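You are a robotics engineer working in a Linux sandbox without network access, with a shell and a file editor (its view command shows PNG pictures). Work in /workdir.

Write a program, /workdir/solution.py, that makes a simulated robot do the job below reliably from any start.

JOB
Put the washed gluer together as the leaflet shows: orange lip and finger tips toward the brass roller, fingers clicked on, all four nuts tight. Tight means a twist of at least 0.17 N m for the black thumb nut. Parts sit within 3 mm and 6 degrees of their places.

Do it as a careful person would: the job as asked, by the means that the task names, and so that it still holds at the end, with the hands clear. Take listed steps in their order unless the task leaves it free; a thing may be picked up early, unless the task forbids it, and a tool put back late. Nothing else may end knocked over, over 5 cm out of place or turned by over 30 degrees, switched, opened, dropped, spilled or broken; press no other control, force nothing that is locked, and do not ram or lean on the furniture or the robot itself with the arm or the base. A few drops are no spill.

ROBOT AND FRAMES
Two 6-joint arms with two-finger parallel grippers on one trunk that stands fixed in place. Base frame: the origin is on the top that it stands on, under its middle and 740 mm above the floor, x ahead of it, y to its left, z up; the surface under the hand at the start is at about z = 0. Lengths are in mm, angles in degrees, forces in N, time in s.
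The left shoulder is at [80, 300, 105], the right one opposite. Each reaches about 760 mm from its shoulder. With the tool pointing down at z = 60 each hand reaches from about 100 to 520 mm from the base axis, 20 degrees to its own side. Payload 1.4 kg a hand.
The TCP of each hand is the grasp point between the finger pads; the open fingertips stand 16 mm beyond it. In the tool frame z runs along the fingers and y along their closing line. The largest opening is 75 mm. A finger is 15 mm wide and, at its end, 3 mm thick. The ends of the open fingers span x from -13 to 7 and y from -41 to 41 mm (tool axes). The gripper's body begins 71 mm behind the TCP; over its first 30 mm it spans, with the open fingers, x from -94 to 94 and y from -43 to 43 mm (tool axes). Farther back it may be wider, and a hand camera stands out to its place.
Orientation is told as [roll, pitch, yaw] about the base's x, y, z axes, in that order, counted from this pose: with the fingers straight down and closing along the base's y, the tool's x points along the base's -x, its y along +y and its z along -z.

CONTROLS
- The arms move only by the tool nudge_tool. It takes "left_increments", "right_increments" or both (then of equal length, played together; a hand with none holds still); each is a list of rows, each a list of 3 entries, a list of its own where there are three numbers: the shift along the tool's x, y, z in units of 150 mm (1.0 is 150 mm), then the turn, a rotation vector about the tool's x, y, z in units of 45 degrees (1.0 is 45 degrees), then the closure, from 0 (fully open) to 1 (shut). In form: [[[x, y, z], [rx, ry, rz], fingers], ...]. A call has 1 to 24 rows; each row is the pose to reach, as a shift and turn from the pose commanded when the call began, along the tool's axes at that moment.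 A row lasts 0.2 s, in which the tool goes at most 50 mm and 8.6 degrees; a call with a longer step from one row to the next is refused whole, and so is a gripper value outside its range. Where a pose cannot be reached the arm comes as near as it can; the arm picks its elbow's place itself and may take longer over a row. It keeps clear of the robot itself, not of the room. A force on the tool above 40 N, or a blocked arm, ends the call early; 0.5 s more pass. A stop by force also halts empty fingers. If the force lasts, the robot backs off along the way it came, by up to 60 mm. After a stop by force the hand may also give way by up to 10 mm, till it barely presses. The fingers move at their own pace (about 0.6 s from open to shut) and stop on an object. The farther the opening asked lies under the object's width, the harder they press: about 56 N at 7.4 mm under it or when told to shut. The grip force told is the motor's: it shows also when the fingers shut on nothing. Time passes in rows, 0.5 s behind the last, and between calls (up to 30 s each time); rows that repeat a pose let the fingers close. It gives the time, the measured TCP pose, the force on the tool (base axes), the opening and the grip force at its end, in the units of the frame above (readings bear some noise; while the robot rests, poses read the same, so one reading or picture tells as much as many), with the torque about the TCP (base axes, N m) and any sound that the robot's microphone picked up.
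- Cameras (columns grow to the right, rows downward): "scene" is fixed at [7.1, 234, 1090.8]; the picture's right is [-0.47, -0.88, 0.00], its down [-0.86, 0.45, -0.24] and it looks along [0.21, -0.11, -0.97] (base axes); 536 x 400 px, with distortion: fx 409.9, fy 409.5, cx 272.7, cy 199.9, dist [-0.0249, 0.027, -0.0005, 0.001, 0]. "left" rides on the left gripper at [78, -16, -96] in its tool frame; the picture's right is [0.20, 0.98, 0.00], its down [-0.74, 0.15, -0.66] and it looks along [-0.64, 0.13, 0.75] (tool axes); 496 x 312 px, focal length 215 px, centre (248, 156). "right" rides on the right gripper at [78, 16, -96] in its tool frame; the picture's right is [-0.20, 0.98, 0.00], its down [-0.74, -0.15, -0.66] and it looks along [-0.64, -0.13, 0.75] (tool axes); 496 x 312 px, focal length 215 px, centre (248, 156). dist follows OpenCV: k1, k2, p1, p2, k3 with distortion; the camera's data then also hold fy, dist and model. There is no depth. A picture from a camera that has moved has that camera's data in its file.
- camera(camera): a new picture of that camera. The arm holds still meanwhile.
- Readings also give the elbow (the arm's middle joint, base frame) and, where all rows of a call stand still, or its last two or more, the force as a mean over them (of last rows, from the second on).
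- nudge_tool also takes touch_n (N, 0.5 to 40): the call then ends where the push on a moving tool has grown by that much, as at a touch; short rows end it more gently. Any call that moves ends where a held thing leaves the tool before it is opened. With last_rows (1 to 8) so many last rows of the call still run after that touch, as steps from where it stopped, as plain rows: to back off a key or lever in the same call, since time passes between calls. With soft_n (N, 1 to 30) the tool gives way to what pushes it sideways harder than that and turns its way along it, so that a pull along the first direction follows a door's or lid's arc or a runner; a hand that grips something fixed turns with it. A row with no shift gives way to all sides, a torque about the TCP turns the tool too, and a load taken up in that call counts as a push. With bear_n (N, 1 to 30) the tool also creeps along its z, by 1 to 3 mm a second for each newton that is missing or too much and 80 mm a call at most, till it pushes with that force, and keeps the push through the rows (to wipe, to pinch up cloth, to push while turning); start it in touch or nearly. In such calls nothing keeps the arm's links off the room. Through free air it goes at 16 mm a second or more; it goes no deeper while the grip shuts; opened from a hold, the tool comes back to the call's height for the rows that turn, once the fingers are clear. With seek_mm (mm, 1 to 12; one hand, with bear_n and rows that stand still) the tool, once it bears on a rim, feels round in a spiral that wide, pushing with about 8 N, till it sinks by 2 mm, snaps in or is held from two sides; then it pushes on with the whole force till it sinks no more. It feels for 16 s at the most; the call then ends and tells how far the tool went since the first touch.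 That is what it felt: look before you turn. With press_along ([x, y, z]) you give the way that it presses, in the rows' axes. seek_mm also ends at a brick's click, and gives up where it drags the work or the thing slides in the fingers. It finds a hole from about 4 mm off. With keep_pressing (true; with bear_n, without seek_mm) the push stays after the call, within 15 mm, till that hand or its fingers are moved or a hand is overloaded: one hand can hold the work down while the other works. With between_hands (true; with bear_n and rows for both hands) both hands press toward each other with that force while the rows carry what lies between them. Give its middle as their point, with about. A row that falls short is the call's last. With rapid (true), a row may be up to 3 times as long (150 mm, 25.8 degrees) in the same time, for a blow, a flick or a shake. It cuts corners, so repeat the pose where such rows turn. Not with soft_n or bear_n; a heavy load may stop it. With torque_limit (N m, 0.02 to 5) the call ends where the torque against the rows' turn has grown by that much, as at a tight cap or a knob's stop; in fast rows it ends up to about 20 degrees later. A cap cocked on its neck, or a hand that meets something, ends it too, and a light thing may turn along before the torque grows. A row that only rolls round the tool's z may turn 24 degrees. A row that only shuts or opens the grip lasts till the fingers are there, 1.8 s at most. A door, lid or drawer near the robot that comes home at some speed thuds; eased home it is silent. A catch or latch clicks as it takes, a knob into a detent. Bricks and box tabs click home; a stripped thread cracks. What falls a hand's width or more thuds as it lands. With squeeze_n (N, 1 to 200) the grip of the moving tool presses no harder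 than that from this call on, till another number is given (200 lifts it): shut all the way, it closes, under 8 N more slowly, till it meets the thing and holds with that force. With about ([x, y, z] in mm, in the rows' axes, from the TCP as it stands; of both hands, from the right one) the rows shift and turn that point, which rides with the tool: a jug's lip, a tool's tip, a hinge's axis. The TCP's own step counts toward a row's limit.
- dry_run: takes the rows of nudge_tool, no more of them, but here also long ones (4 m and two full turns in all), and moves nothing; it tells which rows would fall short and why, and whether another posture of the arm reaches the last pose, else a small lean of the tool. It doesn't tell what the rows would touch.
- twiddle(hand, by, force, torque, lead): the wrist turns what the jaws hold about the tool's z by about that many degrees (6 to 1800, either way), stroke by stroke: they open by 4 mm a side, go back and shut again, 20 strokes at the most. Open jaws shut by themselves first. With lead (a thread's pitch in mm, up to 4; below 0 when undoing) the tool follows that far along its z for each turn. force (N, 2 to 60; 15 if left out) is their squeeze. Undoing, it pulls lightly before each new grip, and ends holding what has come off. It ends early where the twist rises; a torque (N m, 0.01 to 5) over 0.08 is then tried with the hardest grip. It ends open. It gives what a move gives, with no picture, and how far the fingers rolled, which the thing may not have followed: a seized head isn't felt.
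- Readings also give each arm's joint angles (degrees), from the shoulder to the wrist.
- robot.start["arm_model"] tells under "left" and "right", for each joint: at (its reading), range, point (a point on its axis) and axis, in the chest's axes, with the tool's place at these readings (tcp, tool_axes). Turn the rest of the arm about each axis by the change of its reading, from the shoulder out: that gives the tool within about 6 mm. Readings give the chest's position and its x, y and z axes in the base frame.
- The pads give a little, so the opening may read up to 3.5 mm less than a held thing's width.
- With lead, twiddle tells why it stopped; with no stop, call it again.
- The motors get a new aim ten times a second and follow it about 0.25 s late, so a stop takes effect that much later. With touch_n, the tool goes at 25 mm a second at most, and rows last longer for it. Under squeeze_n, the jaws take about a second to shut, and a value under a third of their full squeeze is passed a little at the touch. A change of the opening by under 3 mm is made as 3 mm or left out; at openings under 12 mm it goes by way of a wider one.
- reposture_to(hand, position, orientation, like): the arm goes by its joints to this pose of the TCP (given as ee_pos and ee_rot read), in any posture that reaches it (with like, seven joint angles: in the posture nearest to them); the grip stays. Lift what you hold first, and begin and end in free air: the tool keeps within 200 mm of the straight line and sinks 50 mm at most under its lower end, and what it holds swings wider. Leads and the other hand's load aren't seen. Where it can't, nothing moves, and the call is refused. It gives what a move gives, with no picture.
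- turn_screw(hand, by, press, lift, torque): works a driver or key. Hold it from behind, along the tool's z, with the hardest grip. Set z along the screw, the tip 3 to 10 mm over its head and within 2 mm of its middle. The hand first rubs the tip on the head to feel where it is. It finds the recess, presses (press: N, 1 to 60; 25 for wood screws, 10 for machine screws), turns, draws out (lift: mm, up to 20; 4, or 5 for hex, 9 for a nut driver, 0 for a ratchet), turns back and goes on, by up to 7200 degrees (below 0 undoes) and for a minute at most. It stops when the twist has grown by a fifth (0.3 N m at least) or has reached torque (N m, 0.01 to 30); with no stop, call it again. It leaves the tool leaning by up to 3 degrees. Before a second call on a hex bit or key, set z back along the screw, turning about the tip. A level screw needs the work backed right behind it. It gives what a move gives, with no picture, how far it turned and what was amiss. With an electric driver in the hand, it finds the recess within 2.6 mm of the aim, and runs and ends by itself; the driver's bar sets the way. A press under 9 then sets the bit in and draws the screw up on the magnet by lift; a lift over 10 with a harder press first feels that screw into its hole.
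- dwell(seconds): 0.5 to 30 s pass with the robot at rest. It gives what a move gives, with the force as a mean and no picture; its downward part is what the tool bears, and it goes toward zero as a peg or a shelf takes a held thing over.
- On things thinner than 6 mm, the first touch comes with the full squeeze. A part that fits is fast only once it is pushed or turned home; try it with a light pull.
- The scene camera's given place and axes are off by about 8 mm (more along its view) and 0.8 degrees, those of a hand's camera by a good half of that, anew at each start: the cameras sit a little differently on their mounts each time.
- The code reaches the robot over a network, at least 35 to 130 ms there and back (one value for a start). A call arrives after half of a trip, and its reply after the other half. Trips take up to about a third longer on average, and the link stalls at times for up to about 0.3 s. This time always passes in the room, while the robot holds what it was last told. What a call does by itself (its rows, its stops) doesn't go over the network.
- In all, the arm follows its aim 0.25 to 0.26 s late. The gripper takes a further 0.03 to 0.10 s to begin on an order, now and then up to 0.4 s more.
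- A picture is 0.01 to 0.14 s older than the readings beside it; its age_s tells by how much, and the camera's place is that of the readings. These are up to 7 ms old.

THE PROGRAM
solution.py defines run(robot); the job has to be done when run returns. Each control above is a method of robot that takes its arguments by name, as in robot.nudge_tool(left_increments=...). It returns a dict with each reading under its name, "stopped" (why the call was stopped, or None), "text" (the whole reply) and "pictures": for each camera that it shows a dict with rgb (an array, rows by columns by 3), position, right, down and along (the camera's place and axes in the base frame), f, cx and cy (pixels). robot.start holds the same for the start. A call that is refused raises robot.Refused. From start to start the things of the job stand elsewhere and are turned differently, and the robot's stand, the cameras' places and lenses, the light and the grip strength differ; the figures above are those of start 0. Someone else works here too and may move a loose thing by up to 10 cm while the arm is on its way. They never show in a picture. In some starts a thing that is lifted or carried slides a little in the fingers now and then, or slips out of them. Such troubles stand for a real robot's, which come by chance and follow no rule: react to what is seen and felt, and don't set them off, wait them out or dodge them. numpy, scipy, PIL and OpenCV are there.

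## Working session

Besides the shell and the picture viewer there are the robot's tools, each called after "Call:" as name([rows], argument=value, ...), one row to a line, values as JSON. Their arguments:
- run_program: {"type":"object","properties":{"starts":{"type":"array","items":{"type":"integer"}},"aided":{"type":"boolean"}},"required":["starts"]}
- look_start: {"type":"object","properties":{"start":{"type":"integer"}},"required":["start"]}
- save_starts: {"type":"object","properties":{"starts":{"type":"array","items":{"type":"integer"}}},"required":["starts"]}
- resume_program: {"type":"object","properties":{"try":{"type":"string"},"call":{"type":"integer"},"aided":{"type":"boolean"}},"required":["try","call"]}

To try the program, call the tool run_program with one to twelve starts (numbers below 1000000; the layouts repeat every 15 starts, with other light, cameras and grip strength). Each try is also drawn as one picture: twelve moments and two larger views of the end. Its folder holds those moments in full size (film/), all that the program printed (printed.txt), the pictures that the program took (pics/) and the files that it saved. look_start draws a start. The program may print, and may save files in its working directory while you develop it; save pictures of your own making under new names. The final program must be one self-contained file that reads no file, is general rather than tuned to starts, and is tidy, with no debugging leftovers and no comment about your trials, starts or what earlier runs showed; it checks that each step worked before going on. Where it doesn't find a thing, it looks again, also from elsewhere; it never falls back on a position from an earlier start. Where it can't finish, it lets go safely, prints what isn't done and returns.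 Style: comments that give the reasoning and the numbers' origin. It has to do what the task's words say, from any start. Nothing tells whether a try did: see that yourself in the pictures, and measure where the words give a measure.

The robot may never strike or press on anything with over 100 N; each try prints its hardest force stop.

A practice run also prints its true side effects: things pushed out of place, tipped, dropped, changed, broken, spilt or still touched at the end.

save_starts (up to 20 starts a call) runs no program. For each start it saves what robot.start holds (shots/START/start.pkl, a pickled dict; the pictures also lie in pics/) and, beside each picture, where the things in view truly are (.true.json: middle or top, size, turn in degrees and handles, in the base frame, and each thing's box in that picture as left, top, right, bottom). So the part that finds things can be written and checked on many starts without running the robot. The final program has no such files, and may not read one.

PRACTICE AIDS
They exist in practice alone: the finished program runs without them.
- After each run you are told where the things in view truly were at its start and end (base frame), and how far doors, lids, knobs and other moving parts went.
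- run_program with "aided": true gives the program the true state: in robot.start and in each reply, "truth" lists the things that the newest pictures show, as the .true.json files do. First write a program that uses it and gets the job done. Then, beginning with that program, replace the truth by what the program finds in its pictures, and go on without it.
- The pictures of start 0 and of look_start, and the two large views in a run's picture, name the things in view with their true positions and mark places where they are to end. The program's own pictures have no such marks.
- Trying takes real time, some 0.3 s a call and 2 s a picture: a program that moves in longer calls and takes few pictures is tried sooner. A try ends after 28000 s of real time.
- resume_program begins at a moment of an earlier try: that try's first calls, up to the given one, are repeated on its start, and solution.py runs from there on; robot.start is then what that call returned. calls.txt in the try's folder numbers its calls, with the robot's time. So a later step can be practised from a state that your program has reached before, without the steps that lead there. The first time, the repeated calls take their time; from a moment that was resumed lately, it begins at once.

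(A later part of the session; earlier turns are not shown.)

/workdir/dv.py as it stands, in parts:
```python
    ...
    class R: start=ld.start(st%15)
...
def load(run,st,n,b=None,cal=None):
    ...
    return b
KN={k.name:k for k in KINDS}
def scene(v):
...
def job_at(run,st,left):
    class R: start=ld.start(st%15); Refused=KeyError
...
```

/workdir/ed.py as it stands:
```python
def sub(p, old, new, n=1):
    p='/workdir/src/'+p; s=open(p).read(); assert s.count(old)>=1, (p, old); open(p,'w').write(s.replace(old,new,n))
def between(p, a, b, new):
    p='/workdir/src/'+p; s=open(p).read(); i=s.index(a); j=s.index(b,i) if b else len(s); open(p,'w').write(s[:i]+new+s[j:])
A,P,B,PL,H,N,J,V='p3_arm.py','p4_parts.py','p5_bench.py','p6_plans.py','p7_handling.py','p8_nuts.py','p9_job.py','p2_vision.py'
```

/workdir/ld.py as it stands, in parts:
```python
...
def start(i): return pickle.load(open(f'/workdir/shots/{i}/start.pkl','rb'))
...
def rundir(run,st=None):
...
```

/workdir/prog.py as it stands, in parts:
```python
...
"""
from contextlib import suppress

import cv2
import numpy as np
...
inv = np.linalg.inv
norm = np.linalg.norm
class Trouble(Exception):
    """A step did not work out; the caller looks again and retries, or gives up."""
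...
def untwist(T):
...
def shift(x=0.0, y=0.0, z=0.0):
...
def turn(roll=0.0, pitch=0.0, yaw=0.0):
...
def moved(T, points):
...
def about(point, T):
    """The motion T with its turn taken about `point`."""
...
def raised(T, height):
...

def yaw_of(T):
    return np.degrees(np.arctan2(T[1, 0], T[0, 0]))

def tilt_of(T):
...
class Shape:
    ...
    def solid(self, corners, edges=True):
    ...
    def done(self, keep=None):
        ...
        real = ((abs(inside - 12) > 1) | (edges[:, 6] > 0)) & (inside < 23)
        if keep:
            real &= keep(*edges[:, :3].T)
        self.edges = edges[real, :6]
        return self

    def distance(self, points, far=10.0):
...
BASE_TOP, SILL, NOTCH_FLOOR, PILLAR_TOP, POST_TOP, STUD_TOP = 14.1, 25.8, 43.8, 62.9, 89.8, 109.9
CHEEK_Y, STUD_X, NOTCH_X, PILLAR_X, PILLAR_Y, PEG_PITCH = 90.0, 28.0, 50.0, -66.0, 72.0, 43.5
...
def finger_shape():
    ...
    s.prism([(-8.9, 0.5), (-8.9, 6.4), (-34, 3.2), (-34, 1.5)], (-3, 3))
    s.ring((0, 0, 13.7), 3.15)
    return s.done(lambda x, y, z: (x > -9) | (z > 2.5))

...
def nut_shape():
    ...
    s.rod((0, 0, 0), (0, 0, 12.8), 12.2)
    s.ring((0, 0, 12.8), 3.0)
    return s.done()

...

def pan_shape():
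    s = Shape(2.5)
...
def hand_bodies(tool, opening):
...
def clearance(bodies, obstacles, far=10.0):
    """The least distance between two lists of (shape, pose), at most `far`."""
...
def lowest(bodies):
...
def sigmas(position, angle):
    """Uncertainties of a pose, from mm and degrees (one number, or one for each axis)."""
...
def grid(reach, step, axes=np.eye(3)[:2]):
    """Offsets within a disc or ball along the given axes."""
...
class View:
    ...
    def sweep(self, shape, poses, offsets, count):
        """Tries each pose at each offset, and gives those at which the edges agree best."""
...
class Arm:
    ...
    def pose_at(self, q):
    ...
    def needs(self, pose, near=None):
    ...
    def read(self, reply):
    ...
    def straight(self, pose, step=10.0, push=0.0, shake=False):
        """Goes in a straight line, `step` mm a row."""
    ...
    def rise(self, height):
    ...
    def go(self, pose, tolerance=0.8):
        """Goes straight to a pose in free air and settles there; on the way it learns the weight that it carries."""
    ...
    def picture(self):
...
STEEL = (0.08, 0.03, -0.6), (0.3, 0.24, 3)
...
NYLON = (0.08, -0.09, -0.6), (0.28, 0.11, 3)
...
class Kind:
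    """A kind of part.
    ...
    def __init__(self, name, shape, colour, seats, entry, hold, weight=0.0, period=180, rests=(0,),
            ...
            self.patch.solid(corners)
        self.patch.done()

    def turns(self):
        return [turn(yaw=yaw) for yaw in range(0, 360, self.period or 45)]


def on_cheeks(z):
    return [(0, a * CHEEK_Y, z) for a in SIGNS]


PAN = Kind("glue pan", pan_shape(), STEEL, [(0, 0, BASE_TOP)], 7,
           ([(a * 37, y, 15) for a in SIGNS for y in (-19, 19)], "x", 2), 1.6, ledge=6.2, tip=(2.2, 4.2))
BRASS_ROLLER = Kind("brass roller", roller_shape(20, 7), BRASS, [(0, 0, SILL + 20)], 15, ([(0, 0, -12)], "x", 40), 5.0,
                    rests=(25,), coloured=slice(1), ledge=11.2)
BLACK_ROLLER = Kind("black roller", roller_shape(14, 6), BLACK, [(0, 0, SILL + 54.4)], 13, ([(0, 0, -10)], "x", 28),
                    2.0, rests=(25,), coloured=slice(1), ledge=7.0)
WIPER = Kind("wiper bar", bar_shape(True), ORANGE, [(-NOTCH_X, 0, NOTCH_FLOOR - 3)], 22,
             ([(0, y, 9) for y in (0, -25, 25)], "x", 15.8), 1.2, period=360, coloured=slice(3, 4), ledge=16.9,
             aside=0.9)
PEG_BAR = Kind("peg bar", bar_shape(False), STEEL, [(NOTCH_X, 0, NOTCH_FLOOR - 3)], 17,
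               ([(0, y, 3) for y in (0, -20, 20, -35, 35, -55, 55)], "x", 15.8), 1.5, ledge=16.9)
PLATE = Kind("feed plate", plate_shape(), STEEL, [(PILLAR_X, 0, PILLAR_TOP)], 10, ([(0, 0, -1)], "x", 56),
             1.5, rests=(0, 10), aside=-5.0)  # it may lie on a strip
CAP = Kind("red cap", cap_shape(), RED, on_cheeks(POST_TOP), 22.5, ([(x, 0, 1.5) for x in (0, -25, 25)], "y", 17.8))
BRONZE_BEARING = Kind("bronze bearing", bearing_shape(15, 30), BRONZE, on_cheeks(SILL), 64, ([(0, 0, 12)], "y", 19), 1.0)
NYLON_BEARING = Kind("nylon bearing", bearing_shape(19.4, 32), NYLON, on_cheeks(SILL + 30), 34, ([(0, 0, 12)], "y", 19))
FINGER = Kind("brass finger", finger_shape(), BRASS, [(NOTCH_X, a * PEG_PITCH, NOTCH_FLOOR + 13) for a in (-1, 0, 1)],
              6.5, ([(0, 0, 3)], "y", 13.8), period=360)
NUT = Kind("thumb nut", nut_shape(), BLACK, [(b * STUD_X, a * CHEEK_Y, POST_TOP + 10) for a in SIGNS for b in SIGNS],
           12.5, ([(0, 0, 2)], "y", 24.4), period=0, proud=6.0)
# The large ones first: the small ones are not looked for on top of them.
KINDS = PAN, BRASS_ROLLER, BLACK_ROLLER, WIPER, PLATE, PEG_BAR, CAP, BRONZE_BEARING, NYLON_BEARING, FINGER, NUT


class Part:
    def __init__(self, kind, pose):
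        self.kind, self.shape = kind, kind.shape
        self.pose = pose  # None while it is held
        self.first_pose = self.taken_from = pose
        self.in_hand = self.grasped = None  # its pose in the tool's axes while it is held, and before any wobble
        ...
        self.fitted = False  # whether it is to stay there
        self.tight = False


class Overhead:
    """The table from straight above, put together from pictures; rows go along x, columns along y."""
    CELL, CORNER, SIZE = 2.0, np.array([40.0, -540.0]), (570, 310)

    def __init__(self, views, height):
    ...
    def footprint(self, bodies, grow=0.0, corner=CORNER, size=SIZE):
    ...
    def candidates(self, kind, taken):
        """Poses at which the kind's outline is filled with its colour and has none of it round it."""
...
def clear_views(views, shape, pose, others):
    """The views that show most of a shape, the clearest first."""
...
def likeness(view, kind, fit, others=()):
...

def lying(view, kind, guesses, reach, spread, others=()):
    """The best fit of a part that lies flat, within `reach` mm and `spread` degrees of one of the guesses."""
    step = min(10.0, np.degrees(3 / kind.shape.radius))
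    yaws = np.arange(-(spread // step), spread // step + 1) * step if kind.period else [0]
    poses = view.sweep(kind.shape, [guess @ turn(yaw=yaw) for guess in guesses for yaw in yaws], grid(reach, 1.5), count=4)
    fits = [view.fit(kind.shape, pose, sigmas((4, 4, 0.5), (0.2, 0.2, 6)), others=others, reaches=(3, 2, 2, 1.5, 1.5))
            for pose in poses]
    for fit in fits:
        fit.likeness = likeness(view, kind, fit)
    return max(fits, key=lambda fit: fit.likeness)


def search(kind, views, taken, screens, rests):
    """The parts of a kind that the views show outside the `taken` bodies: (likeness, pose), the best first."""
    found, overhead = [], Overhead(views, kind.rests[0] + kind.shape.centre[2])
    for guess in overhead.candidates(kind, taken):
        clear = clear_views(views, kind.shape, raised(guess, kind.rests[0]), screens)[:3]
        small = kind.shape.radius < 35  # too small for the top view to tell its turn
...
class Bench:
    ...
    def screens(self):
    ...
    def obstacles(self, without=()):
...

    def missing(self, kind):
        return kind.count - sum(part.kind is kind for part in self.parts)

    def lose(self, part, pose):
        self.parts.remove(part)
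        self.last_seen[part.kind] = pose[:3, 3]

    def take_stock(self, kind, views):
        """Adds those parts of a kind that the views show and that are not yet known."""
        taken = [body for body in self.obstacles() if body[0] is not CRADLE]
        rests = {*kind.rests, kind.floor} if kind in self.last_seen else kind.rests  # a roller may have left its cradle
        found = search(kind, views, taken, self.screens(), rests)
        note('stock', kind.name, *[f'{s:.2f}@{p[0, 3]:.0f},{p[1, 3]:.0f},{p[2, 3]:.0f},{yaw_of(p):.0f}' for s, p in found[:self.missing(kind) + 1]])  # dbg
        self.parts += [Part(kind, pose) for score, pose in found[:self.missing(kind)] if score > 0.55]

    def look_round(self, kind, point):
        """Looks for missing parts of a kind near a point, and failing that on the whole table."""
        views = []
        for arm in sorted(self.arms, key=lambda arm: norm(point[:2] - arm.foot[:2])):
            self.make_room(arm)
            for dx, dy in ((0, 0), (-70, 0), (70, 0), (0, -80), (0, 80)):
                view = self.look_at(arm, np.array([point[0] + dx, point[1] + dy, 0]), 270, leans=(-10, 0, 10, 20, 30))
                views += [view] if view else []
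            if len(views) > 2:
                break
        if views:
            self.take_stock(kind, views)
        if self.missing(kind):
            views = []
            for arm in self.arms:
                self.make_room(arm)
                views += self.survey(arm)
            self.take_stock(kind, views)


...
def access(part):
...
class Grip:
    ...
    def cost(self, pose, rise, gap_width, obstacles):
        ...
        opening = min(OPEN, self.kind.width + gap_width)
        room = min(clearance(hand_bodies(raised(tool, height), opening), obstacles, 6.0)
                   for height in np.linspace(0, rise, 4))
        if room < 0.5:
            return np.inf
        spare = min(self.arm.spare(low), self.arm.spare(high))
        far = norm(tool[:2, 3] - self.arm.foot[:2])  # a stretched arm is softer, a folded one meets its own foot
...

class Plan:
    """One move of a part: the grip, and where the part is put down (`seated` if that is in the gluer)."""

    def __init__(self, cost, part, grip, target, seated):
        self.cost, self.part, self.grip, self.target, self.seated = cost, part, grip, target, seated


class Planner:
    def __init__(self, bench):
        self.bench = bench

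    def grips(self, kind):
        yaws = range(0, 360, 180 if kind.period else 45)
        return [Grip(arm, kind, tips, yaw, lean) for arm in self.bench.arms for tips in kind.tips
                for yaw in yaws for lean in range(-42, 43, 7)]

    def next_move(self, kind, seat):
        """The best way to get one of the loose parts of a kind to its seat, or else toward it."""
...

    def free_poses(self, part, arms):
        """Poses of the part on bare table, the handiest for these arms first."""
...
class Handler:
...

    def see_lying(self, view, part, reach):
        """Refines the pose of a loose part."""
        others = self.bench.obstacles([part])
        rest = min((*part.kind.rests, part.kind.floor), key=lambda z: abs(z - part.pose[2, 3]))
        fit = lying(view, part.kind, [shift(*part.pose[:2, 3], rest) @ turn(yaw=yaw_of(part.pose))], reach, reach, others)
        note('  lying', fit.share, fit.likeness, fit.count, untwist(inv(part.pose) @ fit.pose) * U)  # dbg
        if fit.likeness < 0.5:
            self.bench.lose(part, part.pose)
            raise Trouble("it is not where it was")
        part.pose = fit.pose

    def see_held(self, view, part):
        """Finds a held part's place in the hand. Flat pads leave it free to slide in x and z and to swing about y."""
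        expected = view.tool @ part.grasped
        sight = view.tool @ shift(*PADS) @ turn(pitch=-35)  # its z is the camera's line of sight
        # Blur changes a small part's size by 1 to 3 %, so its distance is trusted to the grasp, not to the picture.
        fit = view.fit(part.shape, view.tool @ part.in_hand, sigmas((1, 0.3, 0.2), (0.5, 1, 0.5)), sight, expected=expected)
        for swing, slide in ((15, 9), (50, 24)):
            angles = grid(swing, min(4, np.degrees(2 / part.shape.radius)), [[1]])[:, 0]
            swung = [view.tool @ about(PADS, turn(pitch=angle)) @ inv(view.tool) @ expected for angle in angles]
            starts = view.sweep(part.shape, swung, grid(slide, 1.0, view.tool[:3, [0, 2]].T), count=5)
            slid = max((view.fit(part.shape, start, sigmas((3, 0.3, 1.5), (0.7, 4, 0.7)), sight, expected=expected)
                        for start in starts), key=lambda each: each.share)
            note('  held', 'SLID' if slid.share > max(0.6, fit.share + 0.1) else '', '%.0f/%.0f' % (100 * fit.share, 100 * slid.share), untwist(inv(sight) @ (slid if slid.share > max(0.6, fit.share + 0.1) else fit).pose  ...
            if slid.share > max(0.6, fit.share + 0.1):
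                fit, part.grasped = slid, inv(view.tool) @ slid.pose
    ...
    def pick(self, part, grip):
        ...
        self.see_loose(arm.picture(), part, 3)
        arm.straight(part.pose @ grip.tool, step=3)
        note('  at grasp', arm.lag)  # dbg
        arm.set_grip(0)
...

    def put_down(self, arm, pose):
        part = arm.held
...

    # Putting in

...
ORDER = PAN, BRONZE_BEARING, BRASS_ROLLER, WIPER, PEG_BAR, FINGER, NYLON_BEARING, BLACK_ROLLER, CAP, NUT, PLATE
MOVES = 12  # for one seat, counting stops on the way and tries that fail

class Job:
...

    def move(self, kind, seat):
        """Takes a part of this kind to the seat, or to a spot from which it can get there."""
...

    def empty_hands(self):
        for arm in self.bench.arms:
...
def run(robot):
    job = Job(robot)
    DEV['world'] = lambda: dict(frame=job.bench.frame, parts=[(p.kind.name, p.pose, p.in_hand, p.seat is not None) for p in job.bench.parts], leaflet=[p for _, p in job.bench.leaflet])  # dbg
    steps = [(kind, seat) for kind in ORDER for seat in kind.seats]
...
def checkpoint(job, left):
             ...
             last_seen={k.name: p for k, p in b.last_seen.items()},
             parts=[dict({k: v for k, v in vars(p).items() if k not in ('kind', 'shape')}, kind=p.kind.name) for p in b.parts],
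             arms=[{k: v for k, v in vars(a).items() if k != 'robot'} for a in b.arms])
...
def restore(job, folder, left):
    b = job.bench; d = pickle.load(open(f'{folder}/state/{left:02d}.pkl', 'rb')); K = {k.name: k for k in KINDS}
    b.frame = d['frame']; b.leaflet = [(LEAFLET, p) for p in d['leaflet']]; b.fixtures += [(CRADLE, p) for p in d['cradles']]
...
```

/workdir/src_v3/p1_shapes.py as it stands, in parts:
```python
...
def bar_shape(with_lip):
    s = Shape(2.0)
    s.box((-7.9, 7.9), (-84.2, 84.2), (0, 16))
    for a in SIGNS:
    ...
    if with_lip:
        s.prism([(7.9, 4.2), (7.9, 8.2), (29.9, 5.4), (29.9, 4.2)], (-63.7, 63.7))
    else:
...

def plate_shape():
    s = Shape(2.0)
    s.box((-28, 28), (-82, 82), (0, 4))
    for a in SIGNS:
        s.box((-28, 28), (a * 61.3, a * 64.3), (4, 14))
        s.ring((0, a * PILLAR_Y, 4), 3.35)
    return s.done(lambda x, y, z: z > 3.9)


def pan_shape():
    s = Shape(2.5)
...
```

View /workdir/v/a.png

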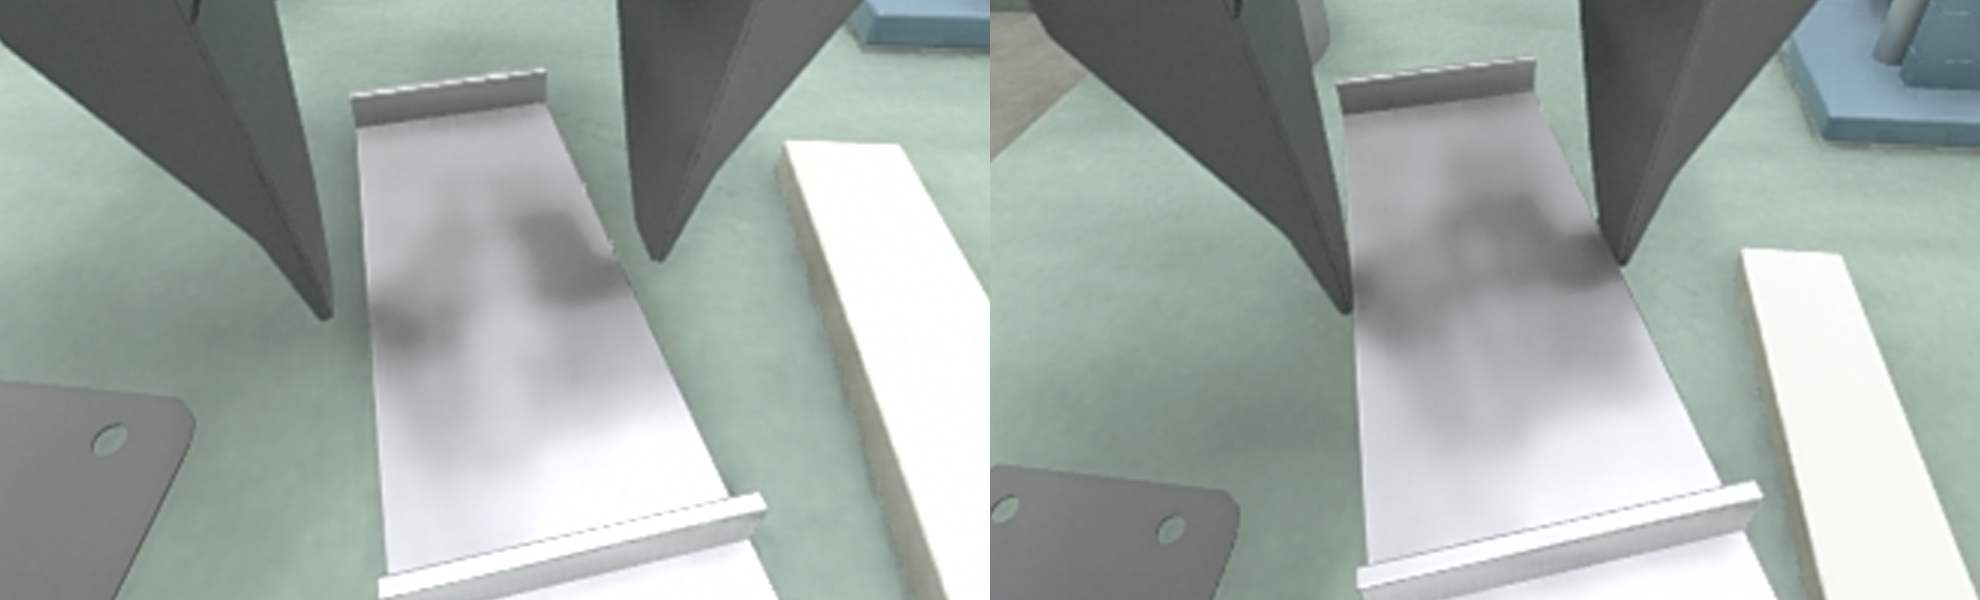

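```bash
cd /workdir && export OMP_NUM_THREADS=1 OPENBLAS_NUM_THREADS=1; python3 - <<'E'
from ed import *
S='p1_shapes.py'
sub(S,'s.box((-7.9, 7.9), (-84.2, 84.2), (0, 16))','s.box((-7.7, 7.7), (-84.2, 84.2), (0, 16))')
sub(S,'[(7.9, 4.2), (7.9, 8.2), (29.9, 5.4), (29.9, 4.2)]','[(7.7, 4.2), (7.7, 8.2), (29.4, 5.4), (29.4, 4.2)]')
between(S,'def plate_shape','def pan_shape','''def plate_shape():
    s = Shape(2.0)
    s.box((-27.7, 27.7), (-81.8, 81.8), (0, 3.6))
    for a in SIGNS:
        s.box((-27.7, 27.7), (a * 61.3, a * 64.3), (3.6, 14))
        s.ring((0, a * PILLAR_Y, 3.6), 3.35)
    return s.done(lambda x, y, z: z > 3.5)


''')
E
python3 build.py; cat > t44.py <<'E'
from dv import *
import re
def strip(w,L):
    s=Shape(2.0); s.box((-w,w),(-L,L),(0,10)); return s.done(lambda x,y,z:z>1)
def survey(run,st):
    t=open(ld.rundir(run,st)+'/notes.txt').read(); n=int(re.search(r'p(\d+)\] stock',t)[1]); j=job_at(run,st,19)
    V=[load(run,st,k,j.bench) for k in range(n+1)]; return j,[v for v in V if v.opening>70]
if __name__=='__main__':
  k=Kind('strip',strip(13,55),NYLON,[(0,0,0)],0,([],'x',0))
  for run,st in ((23,36),(23,37),(23,38),(23,39),(24,42),(24,43),(24,44),(24,49),(24,50),(23,40),(24,47)):
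    j,V=survey(run,st); b=j.bench; k.shape=strip(13,55)
    F=search(k,V,b.obstacles(),b.screens(),(0,))
    print(st%15,[f'{s:.2f}@{p[0,3]:.0f},{p[1,3]:.0f},{yaw_of(p):.0f}' for s,p in F[:3]],end=' ')
    if F and F[0][0]>.4:
        p=F[0][1]; C=clear_views(V,k.shape,p,b.screens())[:3]; R=[]
        for w in (11,11.5,12,12.5,13,14,15):
            for L in (50,52,54,55,56,58,60):
                k.shape=strip(w,L); R.append((np.mean([lying(v,k,[p],5,0).share for v in C]),w,L))
        print(max(R))
E
python3 t44.py
```

```text
6 ['0.62@215,-172,-0', '0.40@339,296,2'] (np.float64(0.9687686661081704), 14, 55)
7 ['0.61@233,-171,1', '0.42@364,347,-1'] (np.float64(0.9750398588398399), 14, 55)
8 ['0.59@210,-169,-1', '0.42@347,338,-1'] (np.float64(0.917876743139901), 14, 55)
9 ['0.92@226,-175,0', '0.49@359,289,-0'] (np.float64(0.9903376568817938), 14, 55)
12 ['0.59@230,-173,2', '0.43@358,294,2'] (np.float64(0.9748951972106336), 14, 55)
13 ['0.79@217,-172,-1', '0.41@362,334,-1'] (np.float64(0.9835865486906058), 14, 55)
14 ['0.71@227,-178,-2', '0.41@364,339,0'] (np.float64(0.9857548024214692), 14, 55)
4 ['0.82@226,-174,0', '0.44@361,290,0'] (np.float64(0.9837617337617338), 14, 55)
5 ['0.72@223,-175,-0'] (np.float64(0.9756690997566911), 14, 55)
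10 ['0.51@369,287,-2'] (np.float64(0.6901962938548305), 14, 54)
2 ['0.46@366,283,-1'] (np.float64(0.6511140819964348), 11.5, 50)
```

```bash
cd /workdir && export OMP_NUM_THREADS=1 OPENBLAS_NUM_THREADS=1
python3 - <<'E'
from ed import *
S='p1_shapes.py'
sub('p0_head.py','from contextlib import suppress\n','from contextlib import suppress\nfrom copy import copy\n')
sub('p0_head.py','def yaw_of(T):','''def swivelled(T, yaw):
    """The pose turned about the vertical through its origin."""
    return about(T[:3, 3], turn(yaw=yaw)) @ T


def yaw_of(T):''')
sub(S,'''        if keep:
            real &= keep(*edges[:, :3].T)
        self.edges = edges[real, :6]
        return self
''','''        self.all_edges, self.keep = edges[real], keep
        self.edges = edges[real & (keep(*edges[:, :3].T) if keep else True), :6]
        return self

    def turned(self, T):
        """The same shape, described in other axes."""
        s = Shape(self.step)
        for corners in self.corners_by_solid:
            s.solid(moved(T, corners), edges=False)
        s.rods = [(moved(T, start), moved(T, end), radius) for start, end, radius in self.rods]
        s.edges = np.c_[moved(T, self.all_edges[:, :3]), self.all_edges[:, 3:6] @ T[:3, :3].T, self.all_edges[:, 6]]
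        return s.done(self.keep)

    def grounded(self, T):
        """The pose T, raised or lowered till the shape's lowest corner is on the table."""
        return raised(T, -moved(T, self.corners)[:, 2].min())
''')
sub(S,'''    s.ring((0, 0, 13.7), 3.15)
''','''    for z in (0, 13.7):
        s.ring((0, 0, z), 3.15)
''')
sub(S,'''    s.ring((0, 0, 12.8), 3.0)
''','''    for z in (0, 12.8):
        s.ring((0, 0, z), 3.0)
''')
sub(S,'''def pan_shape():''','''def strip_shape():
    """The cream strip that serves the feed plate as a rest."""
    s = Shape(2.0)
    s.box((-14, 14), (-55, 55), (0, 10))
    return s.done(lambda x, y, z: z > 1)


def pan_shape():''')
sub(P,'''        self.patch.done()

    def turns(self):
        return [turn(yaw=yaw) for yaw in range(0, 360, self.period or 45)]
''','''        self.patch.done()
        self.upright, self.toppled, self.tumble = self, [], None

    def turns(self):
        return [turn(yaw=yaw) for yaw in range(0, 360, self.period or 45)]

    def may_topple(self, lie, hold, tumble):
        """Adds a side on which it may lie after a fall.

        lie: the roll and pitch that put it there
        hold: as above, in level axes under the middle of its first solid
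        tumble: the roll and pitch that take it well past its tipping point, one side nearer to upright
        """
        side = self.shape.grounded(turn(*lie) @ shift(*-self.shape.corners_by_solid[0].mean(0)))
        kind = copy(self)
        kind.shape, kind.patch, kind.period = self.shape.turned(side), self.patch.turned(side), 360
        kind.tips, kind.across, kind.width = hold
        kind.tumble = kind.shape.grounded(turn(*tumble))
        kind.label = f'{lie}'  # dbg
        self.toppled.append(kind)

    def propped(self):
        """Poses in which it leans on something, with one side up to 24 mm higher than the other."""
        rolls, pitches = (np.degrees(np.arctan(np.arange(-24, 25, 6) / max(40, 2 * self.shape.half[k]))) for k in (1, 0))
        pitches = [0] if self.floor else pitches  # a roller looks the same at any pitch
        return [raised(self.shape.grounded(turn(roll, pitch)), z)
                for roll in rolls for pitch in pitches for z in (0, 7, 14) if roll or pitch]
''')
sub(P,'''PLATE = Kind("feed plate", plate_shape(), STEEL, [(PILLAR_X, 0, PILLAR_TOP)], 10, ([(0, 0, -1)], "x", 56),
             1.5, rests=(0, 10), aside=-5.0)  # it may lie on a strip
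''','''PLATE = Kind("feed plate", plate_shape(), STEEL, [(PILLAR_X, 0, PILLAR_TOP)], 10, ([(0, 0, -1), (0, 0, -7)], "x", 56),
             1.5, rests=(0, 10), aside=-5.0)
STRIP = Kind("strip", strip_shape(), NYLON, [(0, 0, 0)], 0, ([], "x", 28))  # is only looked for, never moved
''')
sub(P,'''KINDS = PAN, BRASS_ROLLER, BLACK_ROLLER, WIPER, PLATE, PEG_BAR, CAP, BRONZE_BEARING, NYLON_BEARING, FINGER, NUT
''','''KINDS = PAN, BRASS_ROLLER, BLACK_ROLLER, WIPER, PLATE, PEG_BAR, STRIP, CAP, BRONZE_BEARING, NYLON_BEARING, FINGER, NUT

# The hand can lean by 36 degrees either way about the fingers' closing line, or by 55 degrees sideways,
# before it meets the table. The parts tip over at 55 degrees at most, the long ones at 45.
for roll in (90, -90, 180):
    FINGER.may_topple((roll, 0), ([(0, 0, 3.5)], "y", 13.8), (0, 72))
FINGER.may_topple((0, 90), ([(0, 0, 5.5)], "y", 13.8), (0, -72))
for bearing in (BRONZE_BEARING, NYLON_BEARING):
    bearing.may_topple((90, 0), ([(0, 0, 3)], "x", 38), (-72, 0))
    bearing.may_topple((0, 90), ([(0, 0, 14)], "y", 19), (0, -72))
    bearing.may_topple((180, 0), ([(0, 0, 14)], "y", 19), (0, 72))
NUT.may_topple((90, 0), ([(0, 0, 6)], "x", 24.4), (-72, 0))
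CAP.may_topple((90, 0), ([(0, 0, 8)], "y", 9.5), (-50, 0))
WIPER.may_topple((0, -90), ([(0, 0, 8)], "x", 15.8), (0, 55))
WIPER.may_topple((180, 0), ([(0, 0, 11)], "x", 15.8), (0, -55))
PEG_BAR.may_topple((0, 90), ([(0, y, 8) for y in (-20, 20)], "x", 15.8), (0, -55))
''')
between(P,'def lying(','def search(','''def lying(view, kind, guesses, reach, spread, others=()):
    """The best fit of a loose part within `reach` mm and `spread` degrees of one of the guesses."""
    step = min(10.0, np.degrees(3 / kind.shape.radius))
    yaws = np.arange(-(spread // step), spread // step + 1) * step if kind.period else [0]
    fits = []
    for pose in view.sweep(kind.shape, [swivelled(guess, yaw) for guess in guesses for yaw in yaws], grid(reach, 1.5), 4):
        sigma = sigmas((4, 4, 0.5), (0.2, 0.2, 6)) if is_flat(pose) else sigmas((4, 4, 3), (4, 4, 6))
        fits.append(view.fit(kind.shape, pose, sigma, others=others, reaches=(3, 2, 2, 1.5, 1.5)))
        fits[-1].likeness = likeness(view, kind, fits[-1])
    return max(fits, key=lambda fit: fit.likeness)


def is_flat(pose):
    return tilt_of(pose) < 1.5


''')
between(P,'def search(',None,'''def search(kind, views, taken, screens, lies):
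    """Where the views show parts of a kind, outside the `taken` bodies, as (likeness, part).

    lies: lists of poses over a spot on the table, of which each list gets a try of its own
    """
    found, overhead = [], Overhead(views, kind.rests[0] + kind.shape.centre[2])
    for guess in overhead.candidates(kind, taken):
        clear = clear_views(views, kind.shape, raised(guess, kind.rests[0]), screens)[:3]
        small = kind.shape.radius < 35  # too small for the top view to tell its turn
        for poses in lies:
            for first in clear[:2]:
                fit = lying(first, kind, [guess @ pose for pose in poses], 12, kind.period / 2 if small else 8, screens)
                # A look-alike may fit from one side, but not from all.
                fits = [fit] + [lying(view, kind, [fit.pose], 3, 0, screens) for view in clear if view is not first]
                # The kit's parts lie on the table; look-alikes of other kits stand in their trays.
                own, grown = (overhead.footprint([(kind.shape, fit.pose)], grow) for grow in (0, 24))
                alone = min(1.0, 0.7 + overhead.bare[(grown > own) & overhead.seen].mean())
                found.append((alone * np.mean([each.likeness for each in fits]), Part(kind, fit.pose)))
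    return found
''')
between(B,'    def missing(self','    def look_round','''    def missing(self, kind):
        return kind.count - sum(part.kind.upright is kind for part in self.parts)

    def lose(self, part, pose):
        self.parts.remove(part)
        self.last_seen[part.kind.upright] = pose[:3, 3]

    def take_stock(self, kind, views, fallen=False):
        """Adds those parts of a kind that the views show and that are not yet known."""
        taken = [body for body in self.obstacles() if body[0] is not CRADLE]

        def find(each, lies, doubt=0.0):
            return [(score - doubt, part) for score, part in search(each, views, taken, self.screens(), lies)]

        def best(found):
            kept, covered = [], self.bare.footprint(taken)
            for score, part in sorted(found, key=lambda item: -item[0]):
                own = self.bare.footprint([(part.shape, part.pose)])
                if (own & covered).sum() < 0.2 * own.sum():
                    kept.append((score, part))
                    covered |= own
            note('stock', kind.name, *[f'{s:.2f}{getattr(p.kind, "label", "")}@{p.pose[0, 3]:.0f},{p.pose[1, 3]:.0f},{p.pose[2, 3]:.0f},{yaw_of(p.pose):.0f}/{tilt_of(p.pose):.0f}' for s, p in kept[:self.missing(kind) + 1]])  # dbg
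            return kept[:self.missing(kind)]

        found = find(kind, [[shift(z=z)] for z in ({*kind.rests, kind.floor} if fallen else kind.rests)])
        if fallen:
            for side in kind.toppled:
                found += find(side, [[np.eye(4)]], doubt=0.03)
            if sum(score > 0.8 for score, _ in best(found)) < self.missing(kind):
                found += find(kind, [kind.propped()], doubt=0.1)  # with so much freedom, wrong fits score higher
        self.parts += [part for score, part in best(found) if score > 0.55]

''')
sub(B,'''        if views:
            self.take_stock(kind, views)
''','''        if views:
            self.take_stock(kind, views, fallen=True)
''')
sub(B,'''                views += self.survey(arm)
            self.take_stock(kind, views)
''','''                views += self.survey(arm)
            self.take_stock(kind, views, fallen=True)
''')
# planner
sub(PL,'''        room = min(clearance(hand_bodies(raised(tool, height), opening), obstacles, 6.0)
                   for height in np.linspace(0, rise, 4))
        if room < 0.5:
            return np.inf
''','''        hand = hand_bodies(tool, opening)
        if lowest(hand[:2]) < -4 or lowest(hand[2:]) < 2:  # only the fingertips may press on the table, with 2 N
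            return np.inf
        room = min(clearance(hand_bodies(raised(tool, height), opening), obstacles, 6.0)
                   for height in np.linspace(0, rise, 4))
        if room < 0.5:
            return np.inf
''')
between(PL,'class Plan:','class Planner','''class Plan:
    """One move of a part: the grip, the pose at which it ends, and whether that is to "seat", "rest" or "tumble" it."""

    def __init__(self, cost, part, grip, target, purpose):
        self.cost, self.part, self.grip, self.target, self.purpose = cost, part, grip, target, purpose


def cheapest(plans):
    if not plans:
        raise Trouble("there is no way to take it there")
    return min(plans, key=lambda plan: plan.cost)


''')
between(PL,'    def next_move','    def free_poses','''    def starts(self, parts, grips):
        """The ways to pick up one of the parts, as (cost, part, grip), the best first."""
        starts = [(grip.cost(part.pose, *access(part), self.bench.obstacles([part])), part, grip)
                  for part in parts for grip in grips if grip.key not in part.refused]
        return sorted((start for start in starts if start[0] < np.inf), key=lambda start: start[0])

    def next_move(self, kind, seat):
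        """The best way to get one of the loose parts of a kind to its seat, or else toward it."""
        bench, grips = self.bench, self.grips(kind)
        loose = [part for part in bench.parts if part.kind.upright is kind and not part.fitted]
        toppled = [part for part in loose if part.kind is not kind]
        astray = [part for part in loose if part.seat is not None]  # what stands in the frame has to be dealt with first
        if toppled and not astray:
            return self.toward_upright(toppled[0])
        starts = self.starts(astray or loose, grips)
        if kind is PLATE:
            # On the bare table, the fingertips get only its 4 mm of thickness, and the least slide drops it.
            deep = [start for start in starts if start[2].tips[2] < -5]
            if not deep and (plans := self.onto_strip(starts)):
                return cheapest(plans)
            starts = deep or starts
        seats, obstacles, endings = [bench.frame @ seat @ each for each in kind.turns()], bench.obstacles(astray), {}
        for grip in grips:
            cost, k = min((grip.cost(pose, kind.entry + 14, RELEASE_GAP, obstacles), k) for k, pose in enumerate(seats))
            if cost < np.inf:
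                endings[grip] = cost, seats[k]
        plans = [Plan(cost + endings[grip][0], part, grip, endings[grip][1], "seat")
                 for cost, part, grip in starts if grip in endings]
        # From a hand that leans far, the camera sees the seat too flatly: a stop on the way is better.
        steep = [plan for plan in plans if abs(plan.grip.lean) <= 21]
        final_grips = [grip for grip in sorted(endings, key=lambda grip: endings[grip][0]) if abs(grip.lean) <= 21 or not plans]
        return cheapest(steep or self.relays(starts, final_grips[:3]) or plans)

    def relays(self, starts, final_grips):
        """Moves to spots on the table from which one of the final grips can take the part on."""
        plans = []
        for cost, part, grip in starts[:6] if final_grips else ():
            obstacles = self.bench.obstacles([part])
            for pose in self.free_poses(part, (grip.arm, final_grips[0].arm)):
                total = cost + grip.cost(pose, HOVER, RELEASE_GAP, obstacles)
                if total < np.inf:
                    total += min(each.cost(pose, HOVER, PICK_GAP, obstacles) for each in final_grips)
                if total < np.inf:
                    plans.append(Plan(total, part, grip, pose, "rest"))
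                if len(plans) > 11:
                    return plans
        return plans

    def onto_strip(self, starts):
        """Moves of the feed plate onto its strip, where the fingertips can reach past it."""
        rests = [strip.pose @ shift(z=10) @ each for strip in self.bench.parts if strip.kind is STRIP for each in PLATE.turns()]
        plans = [Plan(cost + grip.cost(pose, HOVER, RELEASE_GAP, self.bench.obstacles([part])), part, grip, pose, "rest")
                 for cost, part, grip in starts for pose in rests]
        return [plan for plan in plans if plan.cost < np.inf]

    def toward_upright(self, part):
        """A move that tumbles a toppled part onto its next side, or else takes it where there is room for that."""
        kind, obstacles, plans = part.kind, self.bench.obstacles([part]), []
        grips = self.grips(kind)
        fit_to_tumble = [grip for grip in grips if lowest(hand_bodies(kind.tumble @ grip.tool, kind.width)[2:]) > 2]
        for cost, _, grip in self.starts([part], fit_to_tumble)[:4]:
            for spot in self.free_poses(part, [grip.arm]):
                total = cost + grip.cost(spot @ kind.tumble, HOVER, RELEASE_GAP, obstacles)
                plans += [Plan(total, part, grip, spot @ kind.tumble, "tumble")] if total < np.inf else []
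        starts = self.starts([part], grips)
        return cheapest(plans or self.relays(starts, [grip for grip in fit_to_tumble if starts and grip.arm is starts[0][2].arm]))

''')
# handling
between(H,'    def see_lying','    def see_held','''    def see_lying(self, view, part, reach):
        """Refines the pose of a loose part."""
        kind, others, guesses = part.kind, self.bench.obstacles([part]), [part.pose]
        if is_flat(part.pose):
            rest = min((*kind.rests, kind.floor), key=lambda z: abs(z - part.pose[2, 3]))
            # The arm may be 3 mm higher or lower than it reads; only a large part's size in the picture shows that.
            guesses = [shift(*part.pose[:2, 3], rest + z) @ turn(yaw=yaw_of(part.pose))
                       for z in ((-3, -1.5, 0, 1.5) if kind.shape.radius > 60 else (0,))]
        fit = lying(view, kind, guesses, reach, reach, others)
        note('  lying', fit.share, fit.likeness, fit.count, untwist(inv(part.pose) @ fit.pose) * U)  # dbg
        if fit.likeness < 0.8:  # the same part on another side scores up to 0.75
            for side in {kind.upright, *kind.toppled} - {kind}:
                spot = shift(*fit.pose[:2, 3]) @ turn(yaw=yaw_of(fit.pose))
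                other = lying(view, side, [spot], 12, side.period / 2, others)
                note('  side', getattr(side, 'label', 'up'), other.likeness)  # dbg
                if other.likeness > max(0.75, fit.likeness + 0.1):
                    fit, part.kind = other, side
        if fit.likeness < 0.5:
            self.bench.lose(part, part.pose)
            raise Trouble("it is not where it was")
        part.pose = fit.pose
        if part.kind is not kind:
            raise Trouble("it lies on another side")

''')
sub(P,'''        self.kind, self.shape = kind, kind.shape
        self.pose = pose  # None while it is held
''','''        self.kind = kind
        self.pose = pose  # None while it is held
''')
sub(P,'''        self.tight = False

''','''        self.tight = False

    @property
    def shape(self):
        return self.kind.shape

''')
sub(H,'''        arm.straight(part.pose @ grip.tool, step=3)
''','''        arm.straight(part.pose @ grip.tool, step=3, push=0.7)  # without the push, friction leaves it 1.4 mm short
''')
between(H,'    def put_down','    # Putting in','''    def lower_onto_table(self, arm, pose):
        part = arm.held
        self.bench.travel(arm, arm.needs(raised(pose, HOVER) @ inv(part.in_hand)))
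        self.see_held(arm.picture(), part)
        arm.go(raised(pose, 8) @ inv(part.in_hand))
        arm.straight(raised(pose, -3) @ inv(part.in_hand), step=3)
        note('  down', arm.lag)  # dbg

    def put_down(self, arm, pose):
        self.lower_onto_table(arm, pose)
        self.let_go(arm, shift(*(arm.pose @ arm.held.in_hand)[:2, 3], pose[2, 3]) @ turn(yaw=yaw_of(pose)), HOVER)

    def tumble(self, arm, pose):
        """Stands a toppled part on an edge and draws the fingers out along their length. A look has to show how it fell."""
        part = arm.held
        self.lower_onto_table(arm, pose)
        self.let_go(arm, pose, 0)
        self.bench.lose(part, pose)
        arm.straight(arm.pose_at(arm.goal) @ shift(z=-25), step=3)
        arm.rise(HOVER)

''')
between(J,'    def move(self','    def empty_hands','''    def check_strip(self):
        """Makes sure of the strip's place before the feed plate is put on it."""
        bench = self.bench
        if bench.missing(STRIP):
            bench.look_round(STRIP, next(part for part in bench.parts if part.kind is PLATE).pose[:3, 3])
        for strip in [part for part in bench.parts if part.kind is STRIP]:
            arm = min(bench.arms, key=lambda arm: norm(strip.pose[:3, 3] - arm.foot))
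            bench.make_room(arm)
            if view := bench.look_at(arm, strip.pose[:3, 3], 230):
                self.handler.see_lying(view, strip, 7)

    def move(self, kind, seat):
        """Takes a part of this kind to the seat, or a step toward it."""
        bench, handler = self.bench, self.handler
        if bench.missing(kind):
            self.find_again(kind, seat)
            if self.part_in(seat):
                return
        loose = [part for part in bench.parts if part.kind.upright is kind and part.seat is None]
        if kind is PLATE and loose and loose[0].pose[2, 3] < 3:
            self.check_strip()
        try:
            plan = self.planner.next_move(kind, seat)
        except Trouble:
            for part in bench.parts:
                part.refused.clear()  # a grip that failed once is better than none
            for part in loose:
                bench.lose(part, part.pose)  # it may have been seen wrongly from afar
            raise
        note('==', kind.name, plan.grip.key, plan.purpose == 'seat', plan.purpose, getattr(plan.part.kind, 'label', ''), untwist(plan.target) * U)  # dbg
        self.arm, seat = plan.grip.arm, inv(bench.frame) @ plan.target
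        plan.part.refused.add(plan.grip.key)  # till it has worked
        handler.pick(plan.part, plan.grip)
        if plan.purpose == "seat":
            handler.put_in(self.arm, seat)
        elif plan.purpose == "rest":
            handler.put_down(self.arm, plan.target)
        else:
            handler.tumble(self.arm, plan.target)
        plan.part.refused.clear()

''')
sub(J,'MOVES = 12','MOVES = 16')
sub(J,"parts=[(p.kind.name, p.pose, p.in_hand, p.seat is not None) for p in job.bench.parts]","parts=[(p.kind.name + getattr(p.kind, 'label', ''), p.pose, p.in_hand, p.seat is not None) for p in job.bench.parts]")
E
sed -i "s/^KN={k.name:k for k in KINDS}/KN={k.name+getattr(e,'label',''):e for k in KINDS for e in [k]+k.toppled}/" dv.py; sed -i "s/kind=p.kind.name) for p in b.parts/kind=p.kind.name + getattr(p.kind, 'label', '')) for p in b.parts/; s/K = {k.name: k for k in KINDS}/K = {k.name + getattr(e, 'label', ''): e for k in KINDS for e in [k] + k.toppled}/" src/dev.py
python3 build.py && time python3 -c "
from prog import *
for k in KINDS:
    for e in k.toppled: print(k.name,e.label,e.shape.corners.min(0),e.shape.corners.max(0),len(e.shape.edges))
"; sed -n '/^def lowest/,$p' src/p1_shapes.py
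```

```text
wiper bar (0, -90) [ -8. -98.   0.] [ 8.  98.  37.1] 494
wiper bar (180, 0) [ -7.7 -98.    0. ] [29.4 98.  16. ] 412
peg bar (0, 90) [ -8. -98.   0.] [14.  98.  15.4] 224
red cap (90, 0) [-39.    -4.75   0.  ] [39.    4.75 17.8 ] 308
bronze bearing (90, 0) [-19.  -22.5   0. ] [19.   7.5 19. ] 538
bronze bearing (0, 90) [-7.5 -9.5  0. ] [22.5  9.5 38. ] 538
bronze bearing (180, 0) [-19.   -9.5   0. ] [19.   9.5 30. ] 538
nylon bearing (90, 0) [-19.  -22.3   0. ] [19.   9.7 19. ] 542
nylon bearing (0, 90) [-9.7 -9.5  0. ] [22.3  9.5 38. ] 542
nylon bearing (180, 0) [-19.   -9.5   0. ] [19.   9.5 32. ] 542
brass finger (90, 0) [-34.    -6.85   0.  ] [ 8.9   6.85 13.8 ] 300
brass finger (-90, 0) [-34.    -6.85   0.  ] [ 8.9   6.85 13.8 ] 300
brass finger (180, 0) [-34.   -6.9   0. ] [ 8.9  6.9 13.7] 300
brass finger (0, 90) [-6.85 -6.9   0.  ] [ 6.85  6.9  42.9 ] 300
thumb nut (90, 0) [-12.2  -6.4   0. ] [12.2  6.4 24.4] 156
def lowest(bodies):
    return min(moved(pose, shape.corners)[:, 2].min() for shape, pose in bodies)
real	0m1.709s
user	0m1.452s
sys	0m0.120s
```

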